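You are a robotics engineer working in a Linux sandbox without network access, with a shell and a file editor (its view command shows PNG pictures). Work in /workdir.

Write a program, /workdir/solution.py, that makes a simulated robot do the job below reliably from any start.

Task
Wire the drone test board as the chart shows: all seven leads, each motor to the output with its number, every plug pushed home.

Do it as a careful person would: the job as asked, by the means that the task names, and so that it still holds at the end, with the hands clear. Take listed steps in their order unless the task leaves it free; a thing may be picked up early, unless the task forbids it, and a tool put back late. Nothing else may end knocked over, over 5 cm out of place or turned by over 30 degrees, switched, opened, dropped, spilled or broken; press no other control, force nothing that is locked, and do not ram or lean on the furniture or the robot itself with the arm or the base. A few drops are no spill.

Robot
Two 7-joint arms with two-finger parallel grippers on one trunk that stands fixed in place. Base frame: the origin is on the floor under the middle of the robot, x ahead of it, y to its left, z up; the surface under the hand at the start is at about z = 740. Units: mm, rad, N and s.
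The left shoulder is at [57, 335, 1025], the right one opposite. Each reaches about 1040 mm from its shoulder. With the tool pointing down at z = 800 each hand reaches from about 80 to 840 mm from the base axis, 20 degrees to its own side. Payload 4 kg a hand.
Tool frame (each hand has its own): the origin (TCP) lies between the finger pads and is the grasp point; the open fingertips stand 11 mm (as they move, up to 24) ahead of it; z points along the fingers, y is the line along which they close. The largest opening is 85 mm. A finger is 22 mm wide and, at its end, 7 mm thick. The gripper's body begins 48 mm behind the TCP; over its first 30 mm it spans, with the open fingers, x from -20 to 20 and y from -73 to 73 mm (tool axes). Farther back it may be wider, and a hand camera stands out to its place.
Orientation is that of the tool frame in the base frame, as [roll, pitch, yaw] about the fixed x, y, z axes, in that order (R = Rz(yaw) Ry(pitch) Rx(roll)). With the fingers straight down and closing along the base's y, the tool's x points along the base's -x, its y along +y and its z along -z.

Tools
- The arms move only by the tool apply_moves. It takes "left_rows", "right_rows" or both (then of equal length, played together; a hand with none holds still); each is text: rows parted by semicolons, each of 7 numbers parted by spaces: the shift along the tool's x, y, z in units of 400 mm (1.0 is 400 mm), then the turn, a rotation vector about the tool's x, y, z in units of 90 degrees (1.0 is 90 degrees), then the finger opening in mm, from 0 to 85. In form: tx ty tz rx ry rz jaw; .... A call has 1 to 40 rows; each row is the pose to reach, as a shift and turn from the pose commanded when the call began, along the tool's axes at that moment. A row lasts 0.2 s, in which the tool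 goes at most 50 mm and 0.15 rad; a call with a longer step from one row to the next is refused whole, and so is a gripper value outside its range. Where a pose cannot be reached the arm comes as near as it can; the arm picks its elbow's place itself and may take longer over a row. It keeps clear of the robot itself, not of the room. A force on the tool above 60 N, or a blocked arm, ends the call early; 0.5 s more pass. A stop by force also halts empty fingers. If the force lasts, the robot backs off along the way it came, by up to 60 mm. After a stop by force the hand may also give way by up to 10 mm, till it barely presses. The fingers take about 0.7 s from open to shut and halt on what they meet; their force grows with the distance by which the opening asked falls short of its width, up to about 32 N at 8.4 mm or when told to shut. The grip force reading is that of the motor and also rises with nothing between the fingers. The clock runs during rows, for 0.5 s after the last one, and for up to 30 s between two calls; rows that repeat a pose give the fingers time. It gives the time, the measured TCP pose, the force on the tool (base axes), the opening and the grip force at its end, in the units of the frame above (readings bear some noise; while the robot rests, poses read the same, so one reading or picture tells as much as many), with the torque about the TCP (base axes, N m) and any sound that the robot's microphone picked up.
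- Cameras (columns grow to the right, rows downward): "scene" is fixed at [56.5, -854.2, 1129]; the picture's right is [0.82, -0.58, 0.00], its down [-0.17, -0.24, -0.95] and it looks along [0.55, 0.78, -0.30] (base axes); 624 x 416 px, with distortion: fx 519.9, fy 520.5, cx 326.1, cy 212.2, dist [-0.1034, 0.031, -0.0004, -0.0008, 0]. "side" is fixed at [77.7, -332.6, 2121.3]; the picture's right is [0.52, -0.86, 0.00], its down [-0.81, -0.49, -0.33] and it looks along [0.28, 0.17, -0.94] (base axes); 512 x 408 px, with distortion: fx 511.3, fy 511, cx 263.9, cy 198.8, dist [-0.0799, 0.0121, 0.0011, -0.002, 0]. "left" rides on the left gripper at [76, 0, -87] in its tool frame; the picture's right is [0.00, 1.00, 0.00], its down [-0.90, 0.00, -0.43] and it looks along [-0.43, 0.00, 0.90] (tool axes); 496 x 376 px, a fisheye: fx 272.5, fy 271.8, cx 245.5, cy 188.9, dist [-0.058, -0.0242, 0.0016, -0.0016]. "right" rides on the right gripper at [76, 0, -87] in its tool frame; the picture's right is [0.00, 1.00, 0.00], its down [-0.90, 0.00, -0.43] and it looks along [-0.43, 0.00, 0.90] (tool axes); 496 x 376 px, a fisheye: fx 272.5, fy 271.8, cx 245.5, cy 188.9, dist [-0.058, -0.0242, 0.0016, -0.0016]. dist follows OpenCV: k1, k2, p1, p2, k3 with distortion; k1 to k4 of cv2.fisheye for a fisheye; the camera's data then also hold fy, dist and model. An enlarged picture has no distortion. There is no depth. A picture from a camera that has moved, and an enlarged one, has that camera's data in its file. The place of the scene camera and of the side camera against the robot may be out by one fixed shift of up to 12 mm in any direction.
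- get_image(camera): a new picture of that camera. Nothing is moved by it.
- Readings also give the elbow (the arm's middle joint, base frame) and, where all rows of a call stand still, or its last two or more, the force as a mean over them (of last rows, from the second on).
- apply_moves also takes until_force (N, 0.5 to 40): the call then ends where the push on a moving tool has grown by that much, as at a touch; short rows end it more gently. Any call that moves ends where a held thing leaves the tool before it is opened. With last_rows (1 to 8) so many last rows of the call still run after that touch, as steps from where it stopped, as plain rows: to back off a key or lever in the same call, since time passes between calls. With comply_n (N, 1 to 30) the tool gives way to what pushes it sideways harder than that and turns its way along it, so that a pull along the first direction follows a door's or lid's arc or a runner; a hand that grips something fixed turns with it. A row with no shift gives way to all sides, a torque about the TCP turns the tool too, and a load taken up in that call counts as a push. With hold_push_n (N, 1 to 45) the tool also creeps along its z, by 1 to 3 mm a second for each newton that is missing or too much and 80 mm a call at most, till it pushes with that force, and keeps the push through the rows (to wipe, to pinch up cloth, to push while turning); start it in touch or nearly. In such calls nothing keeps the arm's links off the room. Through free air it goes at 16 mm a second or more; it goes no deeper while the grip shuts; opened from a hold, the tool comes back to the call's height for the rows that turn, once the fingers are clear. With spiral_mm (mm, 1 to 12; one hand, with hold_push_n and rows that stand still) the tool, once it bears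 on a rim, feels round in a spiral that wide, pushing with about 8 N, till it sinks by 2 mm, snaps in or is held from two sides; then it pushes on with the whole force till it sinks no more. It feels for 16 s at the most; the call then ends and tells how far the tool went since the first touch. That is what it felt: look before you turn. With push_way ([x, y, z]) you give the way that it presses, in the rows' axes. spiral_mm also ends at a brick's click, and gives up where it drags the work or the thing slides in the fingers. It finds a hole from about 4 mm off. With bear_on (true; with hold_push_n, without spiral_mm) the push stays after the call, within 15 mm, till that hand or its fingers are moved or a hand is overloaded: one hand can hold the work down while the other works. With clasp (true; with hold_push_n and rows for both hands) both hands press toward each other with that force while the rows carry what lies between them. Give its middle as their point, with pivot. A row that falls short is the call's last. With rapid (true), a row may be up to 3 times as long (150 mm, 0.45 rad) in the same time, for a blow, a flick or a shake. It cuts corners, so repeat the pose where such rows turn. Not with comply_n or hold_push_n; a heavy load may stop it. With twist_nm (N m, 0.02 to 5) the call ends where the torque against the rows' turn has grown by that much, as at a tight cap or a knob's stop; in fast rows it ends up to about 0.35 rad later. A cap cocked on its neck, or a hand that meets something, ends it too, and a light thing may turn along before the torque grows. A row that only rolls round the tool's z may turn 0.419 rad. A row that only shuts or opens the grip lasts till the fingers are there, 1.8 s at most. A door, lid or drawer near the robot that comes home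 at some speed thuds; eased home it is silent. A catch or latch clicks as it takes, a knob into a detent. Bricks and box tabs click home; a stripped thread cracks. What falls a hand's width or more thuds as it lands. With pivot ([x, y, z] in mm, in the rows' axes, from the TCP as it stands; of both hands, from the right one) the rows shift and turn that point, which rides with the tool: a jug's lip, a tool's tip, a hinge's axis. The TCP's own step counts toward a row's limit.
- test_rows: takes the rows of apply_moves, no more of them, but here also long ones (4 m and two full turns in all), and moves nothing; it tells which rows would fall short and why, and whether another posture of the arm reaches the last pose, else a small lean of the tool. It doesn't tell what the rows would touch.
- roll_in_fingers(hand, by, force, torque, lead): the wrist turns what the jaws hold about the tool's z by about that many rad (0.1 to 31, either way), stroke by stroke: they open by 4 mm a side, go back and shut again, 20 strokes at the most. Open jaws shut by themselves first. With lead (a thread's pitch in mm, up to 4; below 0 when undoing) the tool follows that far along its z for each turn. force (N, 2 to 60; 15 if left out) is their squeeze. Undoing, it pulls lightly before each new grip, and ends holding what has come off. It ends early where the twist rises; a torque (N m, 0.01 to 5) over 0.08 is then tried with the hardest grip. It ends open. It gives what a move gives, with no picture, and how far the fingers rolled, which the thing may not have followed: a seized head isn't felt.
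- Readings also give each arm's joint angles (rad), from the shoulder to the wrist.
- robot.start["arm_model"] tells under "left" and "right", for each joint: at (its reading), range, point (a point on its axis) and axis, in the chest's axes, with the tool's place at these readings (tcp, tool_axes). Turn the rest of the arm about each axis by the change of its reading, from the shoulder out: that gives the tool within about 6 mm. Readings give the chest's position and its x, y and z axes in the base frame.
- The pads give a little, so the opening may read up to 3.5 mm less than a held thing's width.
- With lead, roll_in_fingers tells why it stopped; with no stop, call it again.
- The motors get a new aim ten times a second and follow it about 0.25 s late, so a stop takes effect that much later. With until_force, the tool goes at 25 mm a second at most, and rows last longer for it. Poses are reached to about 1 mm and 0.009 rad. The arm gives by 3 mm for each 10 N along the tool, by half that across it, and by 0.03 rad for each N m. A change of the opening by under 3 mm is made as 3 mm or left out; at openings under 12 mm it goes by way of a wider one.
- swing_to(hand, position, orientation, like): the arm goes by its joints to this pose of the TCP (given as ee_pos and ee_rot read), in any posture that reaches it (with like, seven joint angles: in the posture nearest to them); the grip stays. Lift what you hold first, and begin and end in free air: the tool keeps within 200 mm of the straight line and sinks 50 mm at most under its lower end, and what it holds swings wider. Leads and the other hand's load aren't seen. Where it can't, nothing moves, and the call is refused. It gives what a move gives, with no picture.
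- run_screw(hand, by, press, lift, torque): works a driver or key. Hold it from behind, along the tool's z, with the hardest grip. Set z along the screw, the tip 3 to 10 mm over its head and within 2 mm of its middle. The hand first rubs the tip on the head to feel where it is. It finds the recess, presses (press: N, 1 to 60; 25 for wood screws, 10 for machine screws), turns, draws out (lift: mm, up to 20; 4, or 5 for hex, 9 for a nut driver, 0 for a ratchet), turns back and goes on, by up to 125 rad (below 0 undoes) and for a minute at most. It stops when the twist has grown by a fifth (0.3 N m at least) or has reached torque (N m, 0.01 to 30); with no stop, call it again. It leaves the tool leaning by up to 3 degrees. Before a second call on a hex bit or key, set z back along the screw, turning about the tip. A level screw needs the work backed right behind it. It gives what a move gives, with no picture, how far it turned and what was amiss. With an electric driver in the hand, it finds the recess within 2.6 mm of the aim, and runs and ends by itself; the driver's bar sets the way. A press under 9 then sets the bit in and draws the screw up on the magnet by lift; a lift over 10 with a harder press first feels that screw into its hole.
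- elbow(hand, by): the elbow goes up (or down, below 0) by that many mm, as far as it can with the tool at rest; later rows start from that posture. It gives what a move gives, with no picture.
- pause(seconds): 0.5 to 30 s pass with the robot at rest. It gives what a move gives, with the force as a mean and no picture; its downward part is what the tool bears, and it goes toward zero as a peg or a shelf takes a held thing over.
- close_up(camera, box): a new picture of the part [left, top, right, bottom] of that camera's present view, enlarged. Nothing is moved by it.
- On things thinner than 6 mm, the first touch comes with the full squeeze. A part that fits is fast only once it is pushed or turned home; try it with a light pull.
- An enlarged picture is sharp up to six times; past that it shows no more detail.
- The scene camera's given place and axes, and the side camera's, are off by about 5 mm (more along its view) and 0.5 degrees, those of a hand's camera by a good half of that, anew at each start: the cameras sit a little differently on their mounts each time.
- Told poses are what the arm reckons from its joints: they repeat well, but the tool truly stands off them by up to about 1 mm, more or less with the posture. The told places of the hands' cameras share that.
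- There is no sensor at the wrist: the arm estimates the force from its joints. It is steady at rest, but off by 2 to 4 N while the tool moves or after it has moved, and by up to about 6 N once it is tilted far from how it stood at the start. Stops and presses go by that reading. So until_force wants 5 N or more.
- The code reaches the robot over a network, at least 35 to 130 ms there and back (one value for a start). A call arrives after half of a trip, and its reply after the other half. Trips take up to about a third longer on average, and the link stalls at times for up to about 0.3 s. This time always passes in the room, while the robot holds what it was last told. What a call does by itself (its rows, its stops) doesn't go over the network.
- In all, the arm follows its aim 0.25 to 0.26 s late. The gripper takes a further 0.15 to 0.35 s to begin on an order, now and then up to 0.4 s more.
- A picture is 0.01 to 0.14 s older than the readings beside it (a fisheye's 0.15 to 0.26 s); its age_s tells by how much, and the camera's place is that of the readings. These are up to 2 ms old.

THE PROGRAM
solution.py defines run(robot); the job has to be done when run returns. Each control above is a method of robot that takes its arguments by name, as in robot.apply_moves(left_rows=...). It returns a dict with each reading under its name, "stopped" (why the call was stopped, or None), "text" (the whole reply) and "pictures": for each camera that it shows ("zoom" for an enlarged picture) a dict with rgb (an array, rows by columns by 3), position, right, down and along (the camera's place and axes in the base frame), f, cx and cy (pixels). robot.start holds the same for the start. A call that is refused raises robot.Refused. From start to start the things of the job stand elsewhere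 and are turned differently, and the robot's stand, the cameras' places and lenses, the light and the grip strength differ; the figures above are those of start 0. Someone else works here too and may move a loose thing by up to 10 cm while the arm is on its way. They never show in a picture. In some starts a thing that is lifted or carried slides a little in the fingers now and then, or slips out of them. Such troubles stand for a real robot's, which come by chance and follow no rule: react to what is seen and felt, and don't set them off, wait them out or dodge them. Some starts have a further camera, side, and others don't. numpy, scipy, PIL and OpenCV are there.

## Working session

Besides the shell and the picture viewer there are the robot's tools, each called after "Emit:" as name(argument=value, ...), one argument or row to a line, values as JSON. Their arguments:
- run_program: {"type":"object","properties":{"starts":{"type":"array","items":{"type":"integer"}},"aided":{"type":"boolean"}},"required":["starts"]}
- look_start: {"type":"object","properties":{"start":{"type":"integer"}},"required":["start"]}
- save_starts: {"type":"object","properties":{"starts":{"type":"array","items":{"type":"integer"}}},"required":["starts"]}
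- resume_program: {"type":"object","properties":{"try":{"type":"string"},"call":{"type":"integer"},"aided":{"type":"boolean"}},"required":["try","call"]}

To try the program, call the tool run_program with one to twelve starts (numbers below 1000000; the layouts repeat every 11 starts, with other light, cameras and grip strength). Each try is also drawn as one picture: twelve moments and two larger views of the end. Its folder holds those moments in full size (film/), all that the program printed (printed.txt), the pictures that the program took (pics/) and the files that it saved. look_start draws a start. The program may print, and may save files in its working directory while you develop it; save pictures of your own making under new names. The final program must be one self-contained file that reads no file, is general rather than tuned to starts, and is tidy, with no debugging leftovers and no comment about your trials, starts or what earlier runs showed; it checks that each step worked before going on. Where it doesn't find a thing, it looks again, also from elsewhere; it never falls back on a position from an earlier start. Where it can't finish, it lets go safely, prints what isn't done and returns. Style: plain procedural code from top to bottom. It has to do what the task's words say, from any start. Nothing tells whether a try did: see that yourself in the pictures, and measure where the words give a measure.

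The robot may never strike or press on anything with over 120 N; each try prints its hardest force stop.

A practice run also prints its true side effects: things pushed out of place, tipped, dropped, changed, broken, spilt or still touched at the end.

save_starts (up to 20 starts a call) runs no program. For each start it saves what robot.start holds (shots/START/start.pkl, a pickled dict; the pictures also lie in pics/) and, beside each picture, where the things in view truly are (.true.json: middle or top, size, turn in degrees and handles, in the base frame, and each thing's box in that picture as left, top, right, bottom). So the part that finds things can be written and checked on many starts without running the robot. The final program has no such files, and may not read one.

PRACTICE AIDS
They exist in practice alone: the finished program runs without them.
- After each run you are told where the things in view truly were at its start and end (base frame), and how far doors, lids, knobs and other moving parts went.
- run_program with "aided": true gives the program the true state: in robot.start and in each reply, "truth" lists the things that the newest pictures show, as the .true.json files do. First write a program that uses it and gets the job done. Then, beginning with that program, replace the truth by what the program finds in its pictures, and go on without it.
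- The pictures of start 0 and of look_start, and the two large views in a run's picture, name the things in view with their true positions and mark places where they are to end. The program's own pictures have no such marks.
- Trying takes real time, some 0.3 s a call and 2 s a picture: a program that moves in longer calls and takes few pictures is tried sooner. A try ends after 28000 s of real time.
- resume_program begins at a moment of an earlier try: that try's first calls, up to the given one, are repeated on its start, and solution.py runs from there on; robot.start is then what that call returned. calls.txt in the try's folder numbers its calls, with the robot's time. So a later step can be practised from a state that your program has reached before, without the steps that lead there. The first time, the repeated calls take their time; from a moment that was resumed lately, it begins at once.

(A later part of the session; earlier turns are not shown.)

```bash
cd /workdir; ls; wc -l src/*; cat build.sh; ls runs | tail -20
```

```text
build.sh
dev
pics
runs
shots
solution.py
src
start0
v
  135 src/a_geom.py
  276 src/b_plug.py
   97 src/c_board.py
  224 src/d_robot.py
  723 src/e_task.py
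   59 src/z_debug.py
 1514 total
#!/bin/sh
cd /workdir; cat src/[a-e]_*.py "$@" src/z_debug.py > solution.py; python3 -c "import ast;ast.parse(open('/workdir/solution.py').read())"
033_start7
033_start8
034_start11
034_start12
034_start15
034_start16
034_start20
034_start21
035_start10
036_start110
036_start111
036_start112
036_start113
036_start114
036_start115
036_start116
036_start117
036_start118
036_start119
036_start120
```

```bash
cd /workdir; cat src/a_geom.py src/b_plug.py
```

```text
"""Wires the drone test board: seven leads, each taken up with two hands and pushed home."""
import time
from contextlib import suppress
from itertools import product
from types import SimpleNamespace

import cv2
import numpy as np
from scipy.ndimage import gaussian_filter1d, maximum_filter
from scipy.optimize import least_squares
from scipy.spatial.transform import Rotation

# ---------------------------------------------------------------- geometry

X, Y, Z = np.eye(3)
DOWN = np.diag([-1.0, 1.0, -1.0])


def unit(v):
    return v / np.maximum(np.linalg.norm(v, axis=-1, keepdims=True), 1e-9)


def turn(axis, degrees):
    return Rotation.from_rotvec(unit(np.asarray(axis, float)) * np.radians(degrees)).as_matrix()


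def rotvec(matrix):
    return Rotation.from_matrix(matrix).as_rotvec()


def frame(place, axes=np.eye(3)):
    pose = np.eye(4)
    pose[:3, :3], pose[:3, 3] = axes, place
    return pose


def inverse(pose):
    return frame(-pose[:3, :3].T @ pose[:3, 3], pose[:3, :3].T)


def carry(pose, points):
    return np.asarray(points, float) @ pose[:3, :3].T + pose[:3, 3]


def nudge(six):
    """The small pose given by a shift in mm and a rotation vector in degrees."""
    return frame(six[:3], Rotation.from_rotvec(np.radians(six[3:6])).as_matrix())


def shifted(pose, shift):
    return frame(pose[:3, 3] + shift, pose[:3, :3])


def apart(a, b):
    """Distance in mm and angle in degrees between two poses."""
    return (np.linalg.norm(a[:3, 3] - b[:3, 3]),
            np.degrees(np.linalg.norm(rotvec(a[:3, :3].T @ b[:3, :3]))))


def heading(v):
    return np.degrees(np.arctan2(v[1], v[0]))


def wrap(degrees):
    return (degrees + 180) % 360 - 180


# ---------------------------------------------------------------- pictures

def project(view, points, pose=None):
    """Pixels at which a view shows points of the base frame."""
    v = carry(inverse(view["pose"] if pose is None else pose), points)
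    if view["dist"] is None:
        flat = v[..., :2] / np.maximum(v[..., 2:], 1.0)
    else:
        r = np.maximum(np.linalg.norm(v[..., :2], axis=-1, keepdims=True), 1e-9)
        angle = np.minimum(np.arctan2(r, v[..., 2:]), 1.5)
        bent = angle * (1 + sum(k * angle ** (2 * i + 2) for i, k in enumerate(view["dist"])))
        flat = v[..., :2] / r * bent
    return flat * view["focal"] + view["middle"]


def as_view(picture, mount):
    told = frame(picture["position"], np.c_[picture["right"], picture["down"], picture["along"]])
    told[:3, :3] = Rotation.from_matrix(told[:3, :3]).as_matrix()
    return {"rgb": picture["rgb"].astype(np.float32), "told": told, "pose": told @ mount,
            "focal": np.array([picture["f"], picture.get("fy", picture["f"])]),
            "middle": np.array([picture["cx"], picture["cy"]]) - 0.5,
            "dist": picture["dist"] if picture.get("model") == "fisheye" else None}


def sample(image, pixels):
    pixels = pixels.astype(np.float32)
    return cv2.remap(image, pixels[..., 0], pixels[..., 1], cv2.INTER_LINEAR, borderMode=cv2.BORDER_REPLICATE)


def in_picture(view, pixels, margin=0):
    size = np.array(view["rgb"].shape[1::-1])
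    return np.all((pixels >= margin) & (pixels <= size - 1 - margin), axis=-1)


def find_edges(view, pixels, normals, reach):
    """The strongest colour step near each pixel along its normal: its place and its strength."""
    step = max(0.5, reach / 16)
    along = np.arange(-reach - 3 * step, reach + 3.1 * step, step)
    lines = pixels[:, None] + along[:, None] * normals[:, None]
    aside = (normals[:, ::-1] * [1, -1])[:, None] * max(1.0, step)
    profile = sum(sample(view["rgb"], lines + k * aside) for k in (-1, 0, 1)) / 3
    slope = np.linalg.norm(gaussian_filter1d(profile, 1.5, axis=1, order=1), axis=2)
    peaks = (slope[:, 1:-1] >= slope[:, :-2]) & (slope[:, 1:-1] > slope[:, 2:]) & (abs(along[1:-1]) <= reach)
    merit = peaks * np.sqrt(slope[:, 1:-1]) * np.exp(-0.8 * (along[1:-1] / reach) ** 2)
    best, rows = merit.argmax(axis=1) + 1, np.arange(len(pixels))
    before, top, after = (slope[rows, best + k] for k in (-1, 0, 1))
    offset = along[best] + step * 0.5 * (before - after) / np.minimum(before - 2 * top + after, -1e-6)
    strength = top * 4 * peaks[rows, best - 1] * in_picture(view, pixels, reach + 2)
    return pixels + np.clip(offset, -reach, reach)[:, None] * normals, strength


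def edge_marks(view, points, tangents, reach):
    """For points on an outline: the edges found in the picture, their normals and weights."""
    pixels = project(view, points)
    way = unit(project(view, points + 0.2 * tangents) - pixels)
    normals = way[:, ::-1] * [1, -1]
    found, strength = find_edges(view, pixels, normals, reach)
    return found, normals, np.clip((strength - 6) / 20, 0, 1)


def fit_to_edges(gaps, weights, values, spread, soft):
    """Values, held to zero by their spreads, that make the gaps to the edges small; wide gaps count little."""
    slopes = np.stack([gaps(values + step) - gaps(values - step) for step in 0.01 * np.eye(len(values))], axis=1) / 0.02
    idle = gaps(values) - slopes @ values
    for _ in range(12):
        pulls = slopes.T * weights / (1 + ((idle + slopes @ values) / soft) ** 2) / 0.25 ** 2
        values = np.linalg.solve(pulls @ slopes + np.diag(1 / spread ** 2), -pulls @ idle)
    return values

# ---------------------------------------------------------------- plugs
# A plug's frame lies in the middle of its body's front face: z along the pins, y along its width
# (toward the red band), x through its thickness. The fingers close along y. A plug that is taken
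# "across", by its wide faces, counts as a kind of its own with x and y exchanged.

PLUGS = {
    "red": {"body": (11.0, 21.0, 28.0), "round": 1.5, "nose": 9.7, "cable": 4.6, "colours": ("yellow", "red")},
    "black": {"body": (11.0, 13.0, 28.0), "round": 2.5, "nose": 9.5, "cable": 3.6, "colours": ("black", "black")},
    "white": {"body": (10.0, 17.0, 28.0), "round": 1.5, "nose": 9.0, "cable": 4.0, "colours": ("white", "white")},
    "blue": {"body": (11.9, 14.85, 25.9), "round": 1.5, "nose": 13.5, "cable": 4.6, "colours": ("blue", "blue")},
}
PLUGS["white across"] = dict(PLUGS["white"], body=(17.0, 10.0, 28.0))
PLUGS["blue across"] = dict(PLUGS["blue"], body=(14.85, 11.9, 25.9))


def is_across(kind):
    return kind.endswith("across")


def rod(y, *rings):
    """Corner points of a round part, from (z, radius) pairs."""
    a = np.arange(20) * np.pi / 10
    return np.vstack([np.c_[r * np.cos(a), y + r * np.sin(a), z + 0 * a] for z, r in rings])


def block(*rings):
    """Corner points of an angular part, from (z, thickness, width) triples."""
    return np.array([(i * t / 2, j * w / 2, z) for z, t, w in rings for i in (-1, 1) for j in (-1, 1)])


def rounded(thick, wide, long, radius):
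    corners = block((-radius, thick - 2 * radius, wide - 2 * radius),
                    (radius - long, thick - 2 * radius, wide - 2 * radius))
    ways = unit(np.array([(i, j, k) for i in range(3) for j in range(3) for k in range(3)][1:], float))
    return np.vstack([c + radius * ways * np.sign(c + [0, 0, long / 2]) for c in corners])


def plug_parts(kind, cable=8.0):
    """The convex parts of a plug with a piece of its cable, as (name, corner points)."""
    if is_across(kind):
        return [(name, corners[:, [1, 0, 2]]) for name, corners in plug_parts(kind.split()[0], cable)]
    plug = PLUGS[kind]
    long, nose, r = plug["body"][2], plug["nose"], plug["cable"] / 2
    noses = {
        "red": [rod(5.5, (0, 2.5), (nose - 2, 2.5), (nose, 1.4)), rod(-5.5, (0, 1.9), (nose - 2, 1.9), (nose, 1.0))],
        "black": [rod(0, (0, 2.75), (nose - 2, 2.75), (nose, 1.4))],
        "white": [block((0, 4.3, 12.1), (nose - 1.7, 4.3, 12.1), (nose, 2.4, 10.2))],
        "blue": [block((0, 7.9, 11.8), (nose - 2.3, 7.9, 11.8), (nose, 4.4, 9.4))],
    }[kind]
    return [("body", rounded(*plug["body"], plug["round"])), *(("nose", n) for n in noses),
            ("sleeve", rod(0, (-long, 4.3), (-long - 7.4, 3.2))),
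            ("cable", rod(0, (-long - 7.4, r), (-long - 7.4 - cable, r)))]


def silhouettes(view, parts, pose):
    """The parts as a view shows them, the farthest first: name, outline in the plug and in pixels."""
    eye = carry(inverse(pose), view["pose"][:3, 3])
    shown = []
    for name, corners in sorted(parts, key=lambda part: tuple(
            -abs(eye[i] - np.clip(eye[i], part[1][:, i].min(), part[1][:, i].max())) for i in (2, 1))):
        pixels = project(view, carry(pose, corners)).astype(np.float32)
        hull = cv2.convexHull(pixels, returnPoints=False)[:, 0]
        shown.append((name, corners[hull], pixels[hull]))
    return shown


def plug_outline(view, kind, pose, held=False):
    """Points, in the plug's frame, along its visible outlines, and their tangents; of a held plug,
    not those beside the finger pads."""
    shown = silhouettes(view, plug_parts(kind), pose)
    points, tangents = [], []
    for i, (name, corners, _) in enumerate(shown):
        if name == "cable":
            continue
        sides = np.roll(corners, -1, axis=0) - corners
        ends = np.r_[0, np.cumsum(np.linalg.norm(sides, axis=1))]
        places = np.arange(0.35, ends[-1], 0.7)
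        side = np.searchsorted(ends, places) - 1
        ways = unit(sides[side])
        along = corners[side] + ways * (places - ends[side])[:, None]
        for point, way, pixel in zip(along, ways, project(view, carry(pose, along))):
            if held and name == "body" and point[2] < -6 and abs(point[1]) > PLUGS[kind]["body"][1] / 2 - 1.5:
                continue
            if all(cv2.pointPolygonTest(cover, tuple(pixel), True) < -2 for _, _, cover in shown[i + 1:]):
                points.append(point)
                tangents.append(way)
    return np.array(points), np.array(tangents)


def ramp(values, low, high):
    return np.clip((values - low) / (high - low), 0, 1)


def tints(rgb):
    """Red against blue, green against both, and brightness, all as logarithms."""
    red, green, blue = np.moveaxis(np.log(rgb + 12), -1, 0)
    return np.stack([red - blue, green - (red + blue) / 2, (red + green + blue) / 3], axis=-1)


def table_tints(rgb):
    """The tints of the light blue table top in a picture, or None if it hardly shows."""
    t = tints(rgb[::3, ::3]).reshape(-1, 3)
    t = t[(t[:, 0] < -0.09) & (t[:, 0] > -0.8) & (abs(t[:, 1]) < 0.13) & (t[:, 2] > 4.3)]
    if len(t) < 0.04 * rgb[::3, ::3, 0].size:
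        return None
    return np.median(t[t[:, 2] >= np.percentile(t[:, 2], 40)], axis=0)


def colour_maps(rgb, table):
    """How much each pixel looks like each colour, from 0 to 1."""
    table = np.array([-0.3, 0.03, 5.2]) if table is None else table
    warm, green, bright = np.moveaxis(tints(rgb) - table, -1, 0)
    grey = max(-table[0], 0.16)
    neutral = ramp(warm / grey, 0.3, 0.7) * ramp(warm - grey, 0.45, 0.3)
    return {
        "yellow": ramp(warm - grey, 0.25, 0.55) * ramp(green, 0.02, 0.1),
        "red": ramp(warm - grey, 0.2, 0.5) * ramp(green, -0.05, -0.15),
        "blue": ramp(warm, -0.2, -0.45) * ramp(green, 0.12, 0.04),
        "black": np.maximum(ramp(bright, -0.7, -1.0) * ramp(abs(warm - 0.8 * grey), 0.5, 0.3),
                            ramp(bright, -0.25, -0.5) * neutral),
        "white": ramp(bright, -0.9, -0.6) * neutral,
        "table": ramp(warm / grey, 0.7, 0.3) * ramp(warm, -0.45, -0.25) * ramp(bright, -1.0, -0.7),
    }


def search_plug(view, kind, poses, normal, radius, scale, cable=12.0, count=None):
    """Slides a plug, in each of some poses, over the plane through them. Gives (score, pose) pairs:
    the best place for each pose, or with `count` so many best places of all."""
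    eye, centre = view["pose"][:3, 3], middle(poses[0])
    normal = unit(normal) * np.sign(normal @ (centre - eye))
    first = unit(np.cross(normal, Y if abs(normal[1]) < 0.7 else X))
    axes = np.c_[first, np.cross(normal, first), normal]
    local = axes.T @ (centre - eye)
    flat = {"pose": frame(eye, axes), "focal": scale * local[2], "middle": -scale * local[:2], "dist": None}
    parts = plug_parts(kind, cable)
    shapes = [silhouettes(flat, parts, pose) for pose in poses]
    half = int(max(abs(pixels).max() for shape in shapes for _, _, pixels in shape) + 5 * scale)
    span = half + int(radius * scale)
    steps = np.arange(-span, span + 1) / scale
    pixels = project(view, centre + steps[None, :, None] * axes[:, 0] + steps[:, None, None] * axes[:, 1])
    maps = colour_maps(sample(view["rgb"], pixels), table_tints(view["rgb"]))
    body_map, cable_map = ((maps[c] * in_picture(view, pixels)).astype(np.float32) for c in PLUGS[kind]["colours"])
    if kind == "red":
        body_map = np.maximum(body_map, 0.5 * cable_map)
    rim_map = np.float32(np.maximum(body_map, 0.5 * (1 - maps["table"])))
    scores = []
    for shape in shapes:
        label = np.zeros((2 * half + 1, 2 * half + 1), np.uint8)
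        for name, _, outline in shape:
            cv2.fillConvexPoly(label, np.round((outline + half) * 16).astype(np.int32),
                               {"body": 1, "cable": 2, "sleeve": 3 if kind == "red" else 1, "nose": 3}[name], shift=4)
        gap = cv2.distanceTransform((label == 0).astype(np.uint8), cv2.DIST_L2, 3) / scale
        around = (gap > 1.5 / scale) & (gap < 5)
        by_cord = cv2.dilate((label == 2).astype(np.uint8), np.ones((int(9 * scale),) * 2)) > 0
        body, rim, cord, cord_rim = (
            cv2.matchTemplate(colour, np.float32(mask / max(mask.sum(), 1)), cv2.TM_CCORR) for colour, mask in
            ((body_map, label == 1), (rim_map, around), (cable_map, label == 2), (cable_map, around & by_cord)))
        scores.append(body ** 2 * (1 - rim) ** 2 * (0.55 + 0.45 * (cord - cord_rim)))
    if count is None:
        peaks = [(i, *np.unravel_index(score.argmax(), score.shape)) for i, score in enumerate(scores)]
    else:
        best, which = np.max(scores, axis=0), np.argmax(scores, axis=0)
        rows, columns = np.nonzero(best == maximum_filter(best, int(15 * scale)))
        peaks = [(which[rows[i], columns[i]], rows[i], columns[i]) for i in np.argsort(-best[rows, columns])[:count]]
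    return [(float(scores[i][row, column]), shifted(poses[i], axes[:, :2] @ (np.array([column, row]) - span + half) / scale))
            for i, row, column in peaks]


def fit_plug(views, kind, start, expected, spread, reaches=(2.0, 1.5, 1.0, 0.6, 0.4), held=False):
    """Lays a plug's outline onto the edges in some views. `spread` tells how far, along and about its own
    axes, it may be from `expected`. Gives the pose and the share of the outline that met an edge."""
    centre = frame([0, 0, -14])
    scales = [view["focal"][0] / np.linalg.norm(middle(start) - view["pose"][:3, 3]) for view in views]
    offset = inverse(expected @ centre) @ start @ centre
    values = np.r_[offset[:3, 3], np.degrees(rotvec(offset[:3, :3])), np.zeros(2 * len(views))]
    spread = np.r_[spread, np.full(2 * len(views), 0.25 if len(views) > 1 else 0.02)]

    def pose_of(values):
        return expected @ centre @ nudge(values) @ inverse(centre)

    def gaps(values):
        pose = pose_of(values)
        return np.concatenate([np.sum(((project(view, carry(pose, points)) - found) / scale + drift) * normals, axis=1)
                               for view, scale, drift, (points, found, normals, _) in
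                               zip(views, scales, values[6:].reshape(-1, 2), marks)])

    for reach in reaches:
        pose, marks = pose_of(values), []
        for view, scale, drift in zip(views, scales, values[6:].reshape(-1, 2)):
            points, tangents = plug_outline(view, kind, pose, held)
            marks.append((points, *edge_marks(dict(view, middle=view["middle"] + drift * scale), carry(pose, points),
                                              tangents @ pose[:3, :3].T, max(2.0, reach * scale))))
        weights = np.concatenate([mark[3] for mark in marks])
        values = fit_to_edges(gaps, weights, values, spread, reach / 4)
    return pose_of(values), float(np.mean((abs(gaps(values)) < 0.22) * np.minimum(2 * weights, 1)))


def search_held(view, kind, expected):
    """The pose near an expected one, slid between the pads, whose outline lies best on edges."""
    points, tangents = plug_outline(view, kind, expected, held=True)
    scale = view["focal"][0] / np.linalg.norm(middle(expected) - view["pose"][:3, 3])
    soft = cv2.GaussianBlur(16 * np.sqrt(view["rgb"]), (0, 0), 0.35 * scale)
    way = unit(project(view, carry(expected, points + 0.2 * tangents)) - project(view, carry(expected, points)))
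    shifts = np.mgrid[0:1, -2.4:2.5:0.3, -13:13.1:0.3].reshape(3, -1).T
    pixels = project(view, carry(expected, points + shifts[:, None]))
    across, down = (sample(cv2.Sobel(soft, cv2.CV_32F, dx, 1 - dx) * scale / 8, pixels) for dx in (1, 0))
    over = np.sum((across * way[:, 1:] - down * way[:, :1]) ** 2, axis=2)
    along = np.sum((across * way[:, :1] + down * way[:, 1:]) ** 2, axis=2)
    scores = np.mean(np.tanh(np.sqrt(np.maximum(over - 2 * along, 0)) / 40), axis=1) - 0.006 * abs(shifts[:, 2])
    return expected @ frame(shifts[scores.argmax()])


def fit_held(view, kind, expected):
    """The pose of a plug between the pads and the share of its outline that fits. It is taken to have
    pivoted there only where that fits clearly better."""
    def fit(pivot, spread):
        start = search_held(view, kind, expected @ frame([0, 0, -17], turn(Y, pivot)) @ frame([0, 0, 17]))
        return fit_plug([view], kind, start, start, spread, (1, 0.7, 0.5, 0.4), held=True)

    plug, share = fit(0, [0.3, 0.7, 1, 0.5, 0.7, 0.3])
    pivoted = [fit(pivot, [1.5, 0.7, 2, 0.5, 3, 0.3]) for pivot in range(-18, 19, 6) if share < 0.8]
    return max([(plug, share)] + [pair for pair in pivoted if pair[1] > share + 0.1], key=lambda pair: pair[1])


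def crossing(views, points):
    """Where the rays from two views through a point each come closest to one another, and how far from them that is."""
    eyes = [view["pose"][:3, 3] for view in views]
    across = [np.eye(3) - np.outer(unit(point - eye), unit(point - eye)) for eye, point in zip(eyes, points)]
    place = np.linalg.solve(sum(across), sum(a @ eye for a, eye in zip(across, eyes)))
    return place, np.linalg.norm(across[0] @ (place - eyes[0]))


def spun(plug, degrees):
    """The same plug, turned about the upright through its middle."""
    return plug_at(middle(plug), turn(Z, degrees) @ plug[:3, :3])


def leaning(plug, tilts, rolls):
    """A hanging plug's poses when it is tilted by these angles, each in all directions, and rolled by those."""
    ways = [turn(turn(Z, way) @ X, tilt) for tilt in tilts for way in np.linspace(0, 360, 1 + tilt // 4, endpoint=False)]
    return [plug_at(middle(plug), way @ turn(Z, roll) @ plug[:3, :3]) for way in ways for roll in rolls]


def plug_in_views(views, kind, upright, tilts):
    """The pose of a plug that hangs near an upright one, from two views, and the share of its outline that fits."""
    poses = leaning(upright, tilts, range(-60, 91, 30))
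    pairs = sorted(zip(*(search_plug(view, kind, poses, Z, 20, 1.2, cable=8) for view in views)),
                   key=lambda pair: -pair[0][0] * pair[1][0])
    starts = [plug_at(crossing(views, [middle(a), middle(b)])[0], a[:3, :3]) for (_, a), (_, b) in pairs[:12]]
    return max((fit_plug(views, kind, start, start, [4, 4, 4, 10, 10, 15], (3, 2, 1.2, 0.6, 0.6)) for start in starts),
               key=lambda fit: fit[1])


def middle(plug):
    return carry(plug, [0, 0, -14])


def plug_at(place, axes):
    """The pose of a plug with these axes and the middle of its body at this place."""
    return frame(place, axes) @ frame([0, 0, 14])


def lying(kind, place, level, degrees, on_edge=False):
    """A plug that lies on a level, flat or on its narrow side, with its pins toward a heading."""
    axes = turn(Z, degrees) @ np.c_[Z, -Y, X] @ turn(Z, 90 * on_edge)
    return plug_at([place[0], place[1], level + PLUGS[kind]["body"][int(on_edge)] / 2], axes)


def band_side(view, plug):
    """Above 0 where a red lead's plug shows its band on the plug's +y side, below 0 on the other."""
    face = 5.5 * np.sign(carry(inverse(plug), view["pose"][:3, 3])[0])
    along, across = np.meshgrid(np.linspace(-10, -3.5, 6), np.linspace(7, 9.5, 4))
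    green = [np.median(tints(sample(view["rgb"], project(view, carry(
        plug, np.dstack([0 * along + face, side * across, along])))))[..., 1]) for side in (1, -1)]
    return green[1] - green[0]
```

```bash
cd /workdir; cat src/c_board.py src/d_robot.py src/z_debug.py
```

```text
# ---------------------------------------------------------------- the board
# The board's frame lies in the middle of the plane of its sockets, x away from the robot.

SOCKETS = {
    "MOTOR 1": ("red", 54, -128), "OUT 1": ("red", 54, -56), "OUT 3": ("red", 54, 56), "MOTOR 3": ("red", 54, 128),
    "OUT 4": ("red", 10, -56), "OUT 2": ("red", 10, 56), "MOTOR 4": ("red", -54, -128), "MOTOR 2": ("red", -54, 128),
    "hub 12 V": ("black", 32, 0), "computer 12 V": ("black", -52, 0),
    "USB": ("white", -52, -46), "CAMERA": ("white across", 2, -128),
    "LAN": ("blue", -52, 46), "SCANNER": ("blue across", 2, 128),
}
# The chart's connections, those far from the robot first so that no plug stands in a later one's way, and
# of each the inner end first. The camera and the scanner lie behind a motor's lead and are reached from the side.
CHART = [("OUT 1", "MOTOR 1"), ("OUT 3", "MOTOR 3"), ("hub 12 V", "computer 12 V"),
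         ("OUT 4", "MOTOR 4"), ("OUT 2", "MOTOR 2"), ("USB", "CAMERA"), ("LAN", "SCANNER")]
SOCKET_HEIGHT = 36.0
BOARD_HALF = np.array([88.0, 205.0])


def socket_pose(board, name):
    """The pose of a plug that is home in this socket."""
    kind, x, y = SOCKETS[name]
    return board @ frame([x, y, 0], turn(Z, -90 * np.sign(y) * is_across(kind)) @ DOWN)


def rectangle(half_x, low_y, high_y):
    corners = np.array([(-half_x, low_y, 0), (half_x, low_y, 0), (half_x, high_y, 0), (-half_x, high_y, 0)])
    sides = np.roll(corners, -1, axis=0) - corners
    return [(c + share * s, unit(s)) for c, s in zip(corners, sides) for share in np.linspace(0.15, 0.85, 7)]


def circle(y, radius):
    return [(np.array([radius * np.cos(a), y + radius * np.sin(a), 0]), np.array([-np.sin(a), np.cos(a), 0]))
            for a in np.arange(16) * np.pi / 8]


def socket_outlines(names):
    """Points and tangents, in the board's frame, of the outlines that these sockets show."""
    shapes = {"red": rectangle(7.1, -12.1, 18.1) + circle(5.5, 2.95) + circle(-5.5, 2.23), "black": circle(0, 3.12) * 2,
              "white": rectangle(2.78, -6.57, 6.57), "blue": rectangle(4.45, -6.45, 6.45)}
    pairs = [(point + [x, y, 0], way) for kind, x, y in map(SOCKETS.get, names) for point, way in shapes[kind.split()[0]]]
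    return np.array([p for p, _ in pairs]), np.array([w for _, w in pairs])


def search_board(view, level):
    """The board's rough pose, from the pattern of its eight yellow and red sockets, or None."""
    xs, ys = np.arange(330, 900, 1.0), np.arange(-450, 450, 1.0)
    pixels = project(view, np.dstack([*np.meshgrid(xs, ys, indexing="ij"), np.full((len(xs), len(ys)), level)]))
    maps = colour_maps(sample(view["rgb"], pixels), table_tints(view["rgb"]))
    marks = np.float32(np.maximum(maps["yellow"], maps["red"]) * in_picture(view, pixels))
    marks = cv2.morphologyEx(marks, cv2.MORPH_CLOSE, np.ones((8, 8)))
    blobs = np.clip(cv2.blur(marks, (31, 15)) - cv2.blur(marks, (45, 29)), 0, 1)
    pattern = np.array([(x, y + 3, 0) for kind, x, y in SOCKETS.values() if kind == "red"], float)
    best = (0.25, None)
    for degrees in np.arange(-25, 25.1, 1):
        cells = np.round(pattern @ turn(Z, degrees).T).astype(int)
        votes = np.mean([np.roll(blobs, -cell[:2], axis=(0, 1)) for cell in cells], axis=0)
        i, j = np.unravel_index(votes.argmax(), votes.shape)
        if votes[i, j] > best[0]:
            best = (votes[i, j], frame([xs[i], ys[j], level], turn(Z, degrees)))
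    return best[1]


def board_in_view(view, board, names, spread, reaches):
    """Lays socket outlines onto a view's edges: the board's pose as that view tells it, and the share that fits."""
    points, tangents = socket_outlines(names)
    centre = frame(points.mean(axis=0))
    scale = view["focal"][0] / np.linalg.norm(carry(board, points[0]) - view["pose"][:3, 3])

    def pose_of(six):
        return board @ centre @ nudge(six) @ inverse(centre)

    def gaps(six):
        return np.sum((project(view, carry(pose_of(six), points)) - found) * normals, axis=1) / scale

    six, warm = np.zeros(6), dict(view, rgb=np.repeat(view["rgb"][..., :1] - view["rgb"][..., 2:], 3, axis=2))
    for reach in reaches:
        pose = pose_of(six)
        found, normals, weights = edge_marks(view if reach < 2 else warm, carry(pose, points),
                                             tangents @ pose[:3, :3].T, max(1.5, reach * scale))
        six = fit_to_edges(gaps, weights, six, spread, reach / 3)
    return pose_of(six), float(np.mean((abs(gaps(six)) < max(0.25, 0.7 / scale)) * np.minimum(2 * weights, 1)))


def solve_mounts(sights, board):
    """The board's pose and each hand camera's true seat, from (hand, told camera pose, board as seen) triples."""
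    def misfit(values):
        guess = board @ nudge(np.r_[values[:3], 0, 0, values[3]])
        gaps = [values[4:] / np.tile([2.5] * 3 + [0.3] * 3, 2)]
        for hand, told, seen in sights:
            seat = nudge(values[4:10] if hand == "left" else values[10:])
            gap = inverse(guess) @ told @ seat @ inverse(told) @ seen
            gaps.append(np.r_[gap[:3, 3] / 0.5, np.degrees(rotvec(gap[:3, :3])) / 0.15])
        return np.concatenate(gaps)

    values = least_squares(misfit, np.zeros(16), loss="soft_l1", f_scale=2).x
    return board @ nudge(np.r_[values[:3], 0, 0, values[3]]), {"left": nudge(values[4:10]), "right": nudge(values[10:])}

# ---------------------------------------------------------------- the robot

HANDS = ("left", "right")
SIDE = {"left": 1, "right": -1}
OTHER = {"left": "right", "right": "left"}
ELBOW_OUT = [-0.72, 1.0, -1.75, 1.8, -2.1, -1.6, -1.05]
CAMERA_PLACE = [76.0, 0.0, -87.0]
WRIST_TO_TCP = 309.5
ARM_REACH = 715.0


class Trouble(Exception):
    """A step did not work out."""


def read(rig, reading):
    """Keeps the newest reading, and the sounds that came with it."""
    rig.reading = reading
    rig.sounds += " ".join(line for line in reading["text"].splitlines() if line.startswith("heard"))


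def tool(rig, hand):
    """The tool's pose as read, shifted so that it agrees with the told place of the hand's camera."""
    axes = Rotation.from_euler("xyz", rig.reading[hand + "_ee_rot"]).as_matrix()
    return frame(rig.offset[hand] + rig.reading[hand + "_ee_pos"], axes)


def force(rig, hand):
    return np.array(rig.reading[hand + "_force"])


def opening(rig, hand):
    return rig.reading[hand + "_gripper_width"]


def joints(rig, hand):
    return rig.reading[hand + "_joint angles"]


def shoulder(hand):
    return np.array([60.0, SIDE[hand] * 335, 1025])


def rest_pose(hand):
    return frame([505, SIDE[hand] * 310, 965], DOWN)


def within_reach(hand, pose):
    """The pose, drawn in toward the shoulder if the arm would have to stretch out fully for it."""
    arm = carry(pose, [0, 0, -WRIST_TO_TCP]) - shoulder(hand)
    excess = np.linalg.norm(arm[:2]) - np.sqrt(max(ARM_REACH ** 2 - arm[2] ** 2, 0))
    return shifted(pose, -max(excess, 0) * unit(arm * [1, 1, 0]))


def between(a, b, share):
    spin = Rotation.from_rotvec(share * rotvec(a[:3, :3].T @ b[:3, :3])).as_matrix()
    return frame(a[:3, 3] + share * (b[:3, 3] - a[:3, 3]), a[:3, :3] @ spin)


def play(rig, starts, paths, **options):
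    """One call that takes each hand through its poses, counted from its pose in `starts`."""
    rows = {}
    for hand, poses in paths.items():
        steps = [inverse(starts[hand]) @ pose for pose in poses]
        rows[hand + "_rows"] = "; ".join(" ".join(
            f"{v:.6f}" for v in (*step[:3, 3] / 400, *rotvec(step[:3, :3]) / (np.pi / 2), rig.jaw[hand])) for step in steps)
    try:
        read(rig, rig.robot.apply_moves(**rows, **options))
    except rig.robot.Refused as refusal:
        raise Trouble(f"a move was refused: {refusal}")


def move(rig, goals, step=45.0, settle=1, ease=3, **options):
    """Takes hands together through their lists of poses, speeding up and slowing down over `ease` rows."""
    ways = {hand: [tool(rig, hand), *poses] for hand, poses in goals.items()}
    legs = np.max([[max(mm / step, degrees / 8, 1e-3) for mm, degrees in map(apart, way, way[1:])]
                   for way in ways.values()], axis=0)
    marks = np.r_[0, np.cumsum(legs)]
    speeds = np.convolve(np.ones(int(np.ceil(marks[-1]))), np.ones(ease))
    places = np.interp(np.cumsum(speeds) / speeds.sum() * marks[-1], marks, np.arange(len(marks)))
    places = np.r_[places, [len(legs)] * settle]
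    starts = np.minimum(places.astype(int), len(legs) - 1)
    poses = {hand: [way[0]] + [between(way[i], way[i + 1], place - i) for i, place in zip(starts, places)]
             for hand, way in ways.items()}
    first = 0
    while first < len(places):
        last = first + 1
        while last < min(len(places), first + 40) and all(apart(p[first], p[last + 1])[1] < 165 for p in poses.values()):
            last += 1
        play(rig, {hand: p[first] for hand, p in poses.items()},
             {hand: p[first + 1:last + 1] for hand, p in poses.items()}, **options)
        first = last
        if rig.reading["stopped"]:
            if options:
                return
            raise Trouble(rig.reading["stopped"])
    for hand, way in ways.items():
        mm, degrees = apart(tool(rig, hand), way[-1])
        if not options and (mm > 14 or degrees > 5):
            raise Trouble(f"the {hand} hand ended {mm:.0f} mm and {degrees:.0f} degrees short of its goal")


def set_jaw(rig, hand, width):
    rig.jaw[hand] = width
    play(rig, {hand: np.eye(4)}, {hand: [np.eye(4)]})
    return opening(rig, hand)


def wait(rig, seconds):
    read(rig, rig.robot.pause(seconds=seconds))


def elbow_circle(rig, hand):
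    """The elbow's place on its circle round the line from shoulder to wrist, upward and outward, and the circle's slope."""
    along = unit(carry(tool(rig, hand), [0, 0, -WRIST_TO_TCP]) - shoulder(hand))
    up = unit(Z - along * along[2])
    return (rig.reading[hand + "_elbow"] - shoulder(hand)) @ np.c_[up, SIDE[hand] * np.cross(up, along)], up[2]


def set_elbow(rig, hand, degrees=85.0):
    """Swings the elbow out to this angle from the upright, which keeps the wrist bent in all poses of the job."""
    elbow, slope = elbow_circle(rig, hand)
    if abs(heading(elbow) - degrees) > 12:
        rise = slope * (np.linalg.norm(elbow) * np.cos(np.radians(degrees)) - elbow[0])
        with suppress(rig.robot.Refused):
            read(rig, rig.robot.elbow(hand=hand, by=float(np.clip(rise, -300, 300))))


def in_posture(rig, hand):
    """Whether an arm has its elbow out and its wrist turned over and bent downward."""
    return joints(rig, hand)[4] < -0.8 and joints(rig, hand)[5] < 0 and heading(elbow_circle(rig, hand)[0]) > 25


def rolled(pose, degrees):
    """Two poses that lead through a roll of up to a full turn about the tool's own axis."""
    return [pose @ frame([0, 0, 0], turn(Z, share * degrees)) for share in (0.5, 1)]


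def unwind(rig, hand):
    """Rolls the wrist back toward the middle of its range, from where the shortest turn to any pose is free."""
    angle = np.degrees(joints(rig, hand)[6])
    excess = angle - np.clip(angle, -110, 70)
    if abs(excess) > 5:
        move(rig, {hand: rolled(tool(rig, hand), -SIDE[hand] * excess)}, settle=0)


def look(rig, hand, around=None, size=0.0):
    """A view from a hand's camera: the whole picture, or enlarged `size` mm to all sides of a point."""
    if around is None:
        picture = rig.robot.get_image(camera=hand)["pictures"][hand]
    else:
        lens = rig.lens[hand]
        camera = tool(rig, hand) @ rig.seat[hand] @ rig.mount[hand]
        half = np.clip(size * lens["focal"][0] / np.linalg.norm(around - camera[:3, 3]), 42, 150)
        centre = np.clip(project(lens, around, camera), half, np.array(lens["rgb"].shape[1::-1]) - 1 - half)
        box = [int(v) for v in (*(centre - half), *(centre + half))]
        picture = rig.robot.close_up(camera=hand, box=box)["pictures"]["zoom"]
    rig.offset[hand] = rig.offset[hand] + picture["position"] - carry(tool(rig, hand), CAMERA_PLACE)
    return as_view(picture, rig.mount[hand])


def aimed_at(rig, hand, point, axes, distance):
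    """The tool pose with these axes whose camera has a point a little above the middle of its picture."""
    seat = rig.seat[hand]
    return frame(point - axes @ carry(seat, distance * unit(np.array([0, -0.15, 1]))), axes)


def take_posture(rig, hand):
    """Brings an empty arm to the posture that reaches all poses of the job."""
    for x, y, z in ((450, 280, 950), (500, 330, 1000), (430, 350, 1040), (540, 300, 960), (470, 400, 980)):
        if in_posture(rig, hand):
            return
        place = [x, SIDE[hand] * y, z]
        try:
            read(rig, rig.robot.swing_to(hand=hand, position=place, orientation=[np.pi, 0, np.pi], like=ELBOW_OUT))
        except rig.robot.Refused:
            with suppress(Trouble):
                move(rig, {hand: [frame(place, DOWN)]})
    if not in_posture(rig, hand):
        raise Trouble(f"the {hand} arm found no way to its working posture")


def withdraw(rig, hand):
    """Opens a hand a little, draws it back from whatever is between its fingers and takes it to its place of rest."""
    rig.grip[hand] = None
    if opening(rig, hand) < 34:
        set_jaw(rig, hand, 35)
    if apart(tool(rig, hand), rest_pose(hand))[0] > 10:
        back = within_reach(hand, tool(rig, hand) @ frame([0, 0, -60]))
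        with suppress(Trouble):
            move(rig, {hand: [back, within_reach(hand, shifted(back, max(990 - back[2, 3], 0) * Z))]}, settle=0)
    take_posture(rig, hand)
    unwind(rig, hand)
    move(rig, {hand: [rest_pose(hand)]}, settle=0)


def measure_board(rig):
    """Finds the board, and from three views of it with each hand how the hands' cameras truly sit."""
    for hand, x, y in (("right", 520, -120), ("left", 520, 100), ("right", 600, -250), ("left", 600, 250)):
        move(rig, {hand: [frame([x, y, 1010], DOWN)]})
        board = search_board(look(rig, hand), rig.table + SOCKET_HEIGHT)
        if board is not None:
            break
        move(rig, {hand: [rest_pose(hand)]})
    else:
        raise Trouble("the board is not to be seen")
    sights = []
    for hand in (hand, OTHER[hand]):
        for axes in (turn(Z, -SIDE[hand] * 70) @ DOWN, turn(Z, SIDE[hand] * 25) @ DOWN, DOWN @ turn(Y, -LEAN)):
            move(rig, {hand: [aimed_at(rig, hand, board[:3, 3], axes, 230)]}, settle=3)
            view = look(rig, hand)
            rough = search_board(view, board[2, 3])
            if rough is not None:
                seen, share = board_in_view(view, rough, SOCKETS, np.array([8, 8, 8, 1, 1, 3]), (4, 3, 2, 1.2, 1))
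                note(rig, "sight", share=share)
                if share > 0.55:
                    sights.append((hand, view["told"], seen))
        move(rig, {hand: [rest_pose(hand)]})
    if len(sights) < 3:
        raise Trouble("the board's sockets are not to be made out")
    rig.board, rig.mount = solve_mounts(sights, board)
    rig.table = rig.board[2, 3] - SOCKET_HEIGHT
    note(rig, "board", board=rig.board, left=rig.mount["left"], right=rig.mount["right"])

# ======== development hooks
import pickle, traceback
np.set_printoptions(precision=2, suppress=True, linewidth=200)
LOG = open("log.txt", "w", buffering=1); NOTE = [0]; CALLS = [0]; TRUTH = [[]]
def log(*a): print(*a, file=LOG)
def fmt(v):
    if isinstance(v, np.ndarray) and v.shape == (4, 4): return str(np.round(np.r_[v[:3, 3], np.degrees(rotvec(v[:3, :3]))], 1))
    return str(np.round(v, 2)) if isinstance(v, (float, np.floating, np.ndarray)) else str(v)
def note(rig, what, view=None, kind=None, pose=None, **kw):
    s = "t=%.1f c=%d %s " % (rig.reading["t"], CALLS[0], what)
    if view is not None:
        NOTE[0] += 1; name = "n%03d_%s" % (NOTE[0], what); s = name[:4] + " " + s + str(kind) + " "
        im = view["rgb"].astype(np.uint8)
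        pickle.dump(dict(view=dict(view, rgb=cv2.imencode(".png", im)[1]), kind=kind, pose=pose, kw=kw, board=rig.board, seat=rig.seat, table=getattr(rig, "table", 740)), open(name + ".pkl", "wb"))
        if pose is not None and kind in PLUGS:
            s += "at %s axis %s yaw %.0f " % (np.round(middle(pose), 1), pose[:3, 2], heading(pose[:3, 1]) - 90)
            T = [t for t in TRUTH[0] if "plug" in t["name"] and np.linalg.norm(t["centre"] - middle(pose)) < 14]
            if T: s += "TRUE %s tilt %s/%.0f " % (np.round(carry(inverse(pose), T[0]["centre"]) + [0, 0, 13], 1), T[0].get("tilt"), np.degrees(np.arccos(abs(pose[2, 2]))))
    log(s + " ".join("%s=%s" % (k, fmt(v)) for k, v in kw.items()))
def dbg_swivel(r, h):
    R = Rotation.from_euler("xyz", r[h + "_ee_rot"]).as_matrix(); s = np.array([60, SIDE[h] * 335, 1025.]); n = unit(np.array(r[h + "_ee_pos"]) - 309.5 * R[:, 2] - s)
    up = unit(Z - n * n[2]); e = np.array(r[h + "_elbow"]) - s
    return np.degrees(np.arctan2(e @ np.cross(up, n) * SIDE[h], e @ up))
FAULT = globals().get("FAULT", [])
class Spy:
    def __init__(s, robot): s.robot = robot; s.start = robot.start; s.Refused = robot.Refused
    def __getattr__(s, name):
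        def call(**kw):
            if name == "apply_moves" and FAULT:
                hit = FAULT[0](kw)
                if hit:
                    h, k = hit; F = FAULT.pop(); log("INJECT", h, k)
                    for g in HANDS:
                        if g + "_rows" in kw:
                            rows = kw[g + "_rows"].split(";")[:k + 3]
                            if g == h: rows = rows[:k] + [" ".join(r.split()[:6] + ["40"]) for r in rows[k:]]
                            kw[g + "_rows"] = ";".join(rows)
                    call(**kw); call(**{h + "_rows": "0 0 0 0 0 0 40"}); r = dict(call(**{h + "_rows": "0 0 0 0 0 0 0"})); r["stopped"] = "injected: the held thing left the tool"
                    FAULT.append(F); return r
            CALLS[0] += 1
            if CALLS[0] > 1300: raise RuntimeError("call cap")
            try: r = getattr(s.robot, name)(**kw)
            except s.Refused as e: log("  refused", name, e); raise
            if r.get("truth"): TRUTH[0] = r["truth"]
            if "left_ee_pos" in r:
                hs = [h for h in HANDS if h + "_rows" in kw or kw.get("hand") == h]
                o = {k: v for k, v in kw.items() if "rows" not in k and k not in ("push_way", "like", "orientation")}
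                log("  c%d t=%.1f %s %s" % (CALLS[0], r["t"], name[:5], o or ""), " | ".join("%s %s q=%s sw=%.0f F=%s w=%.1f" % (h[0], np.round(r[h + "_ee_pos"], 1), np.round(r[h + "_joint angles"][3:], 1), dbg_swivel(r, h), r[h + "_force"], r[h + "_gripper_width"]) for h in hs))
                for l in r["text"].split("\n"):
                    if l and not l.startswith(("t:", "left_", "right_", "chest", "left joints allow", "right joints allow", "truth")): log("     >>", l[:200])
            return r
        return call
real_run = run
def run(robot):
    t0 = time.time()
    try: real_run(Spy(robot))
    except Exception as e: log(traceback.format_exc()); print("FAILED", repr(e))
    log("real %.0f s" % (time.time() - t0))
```

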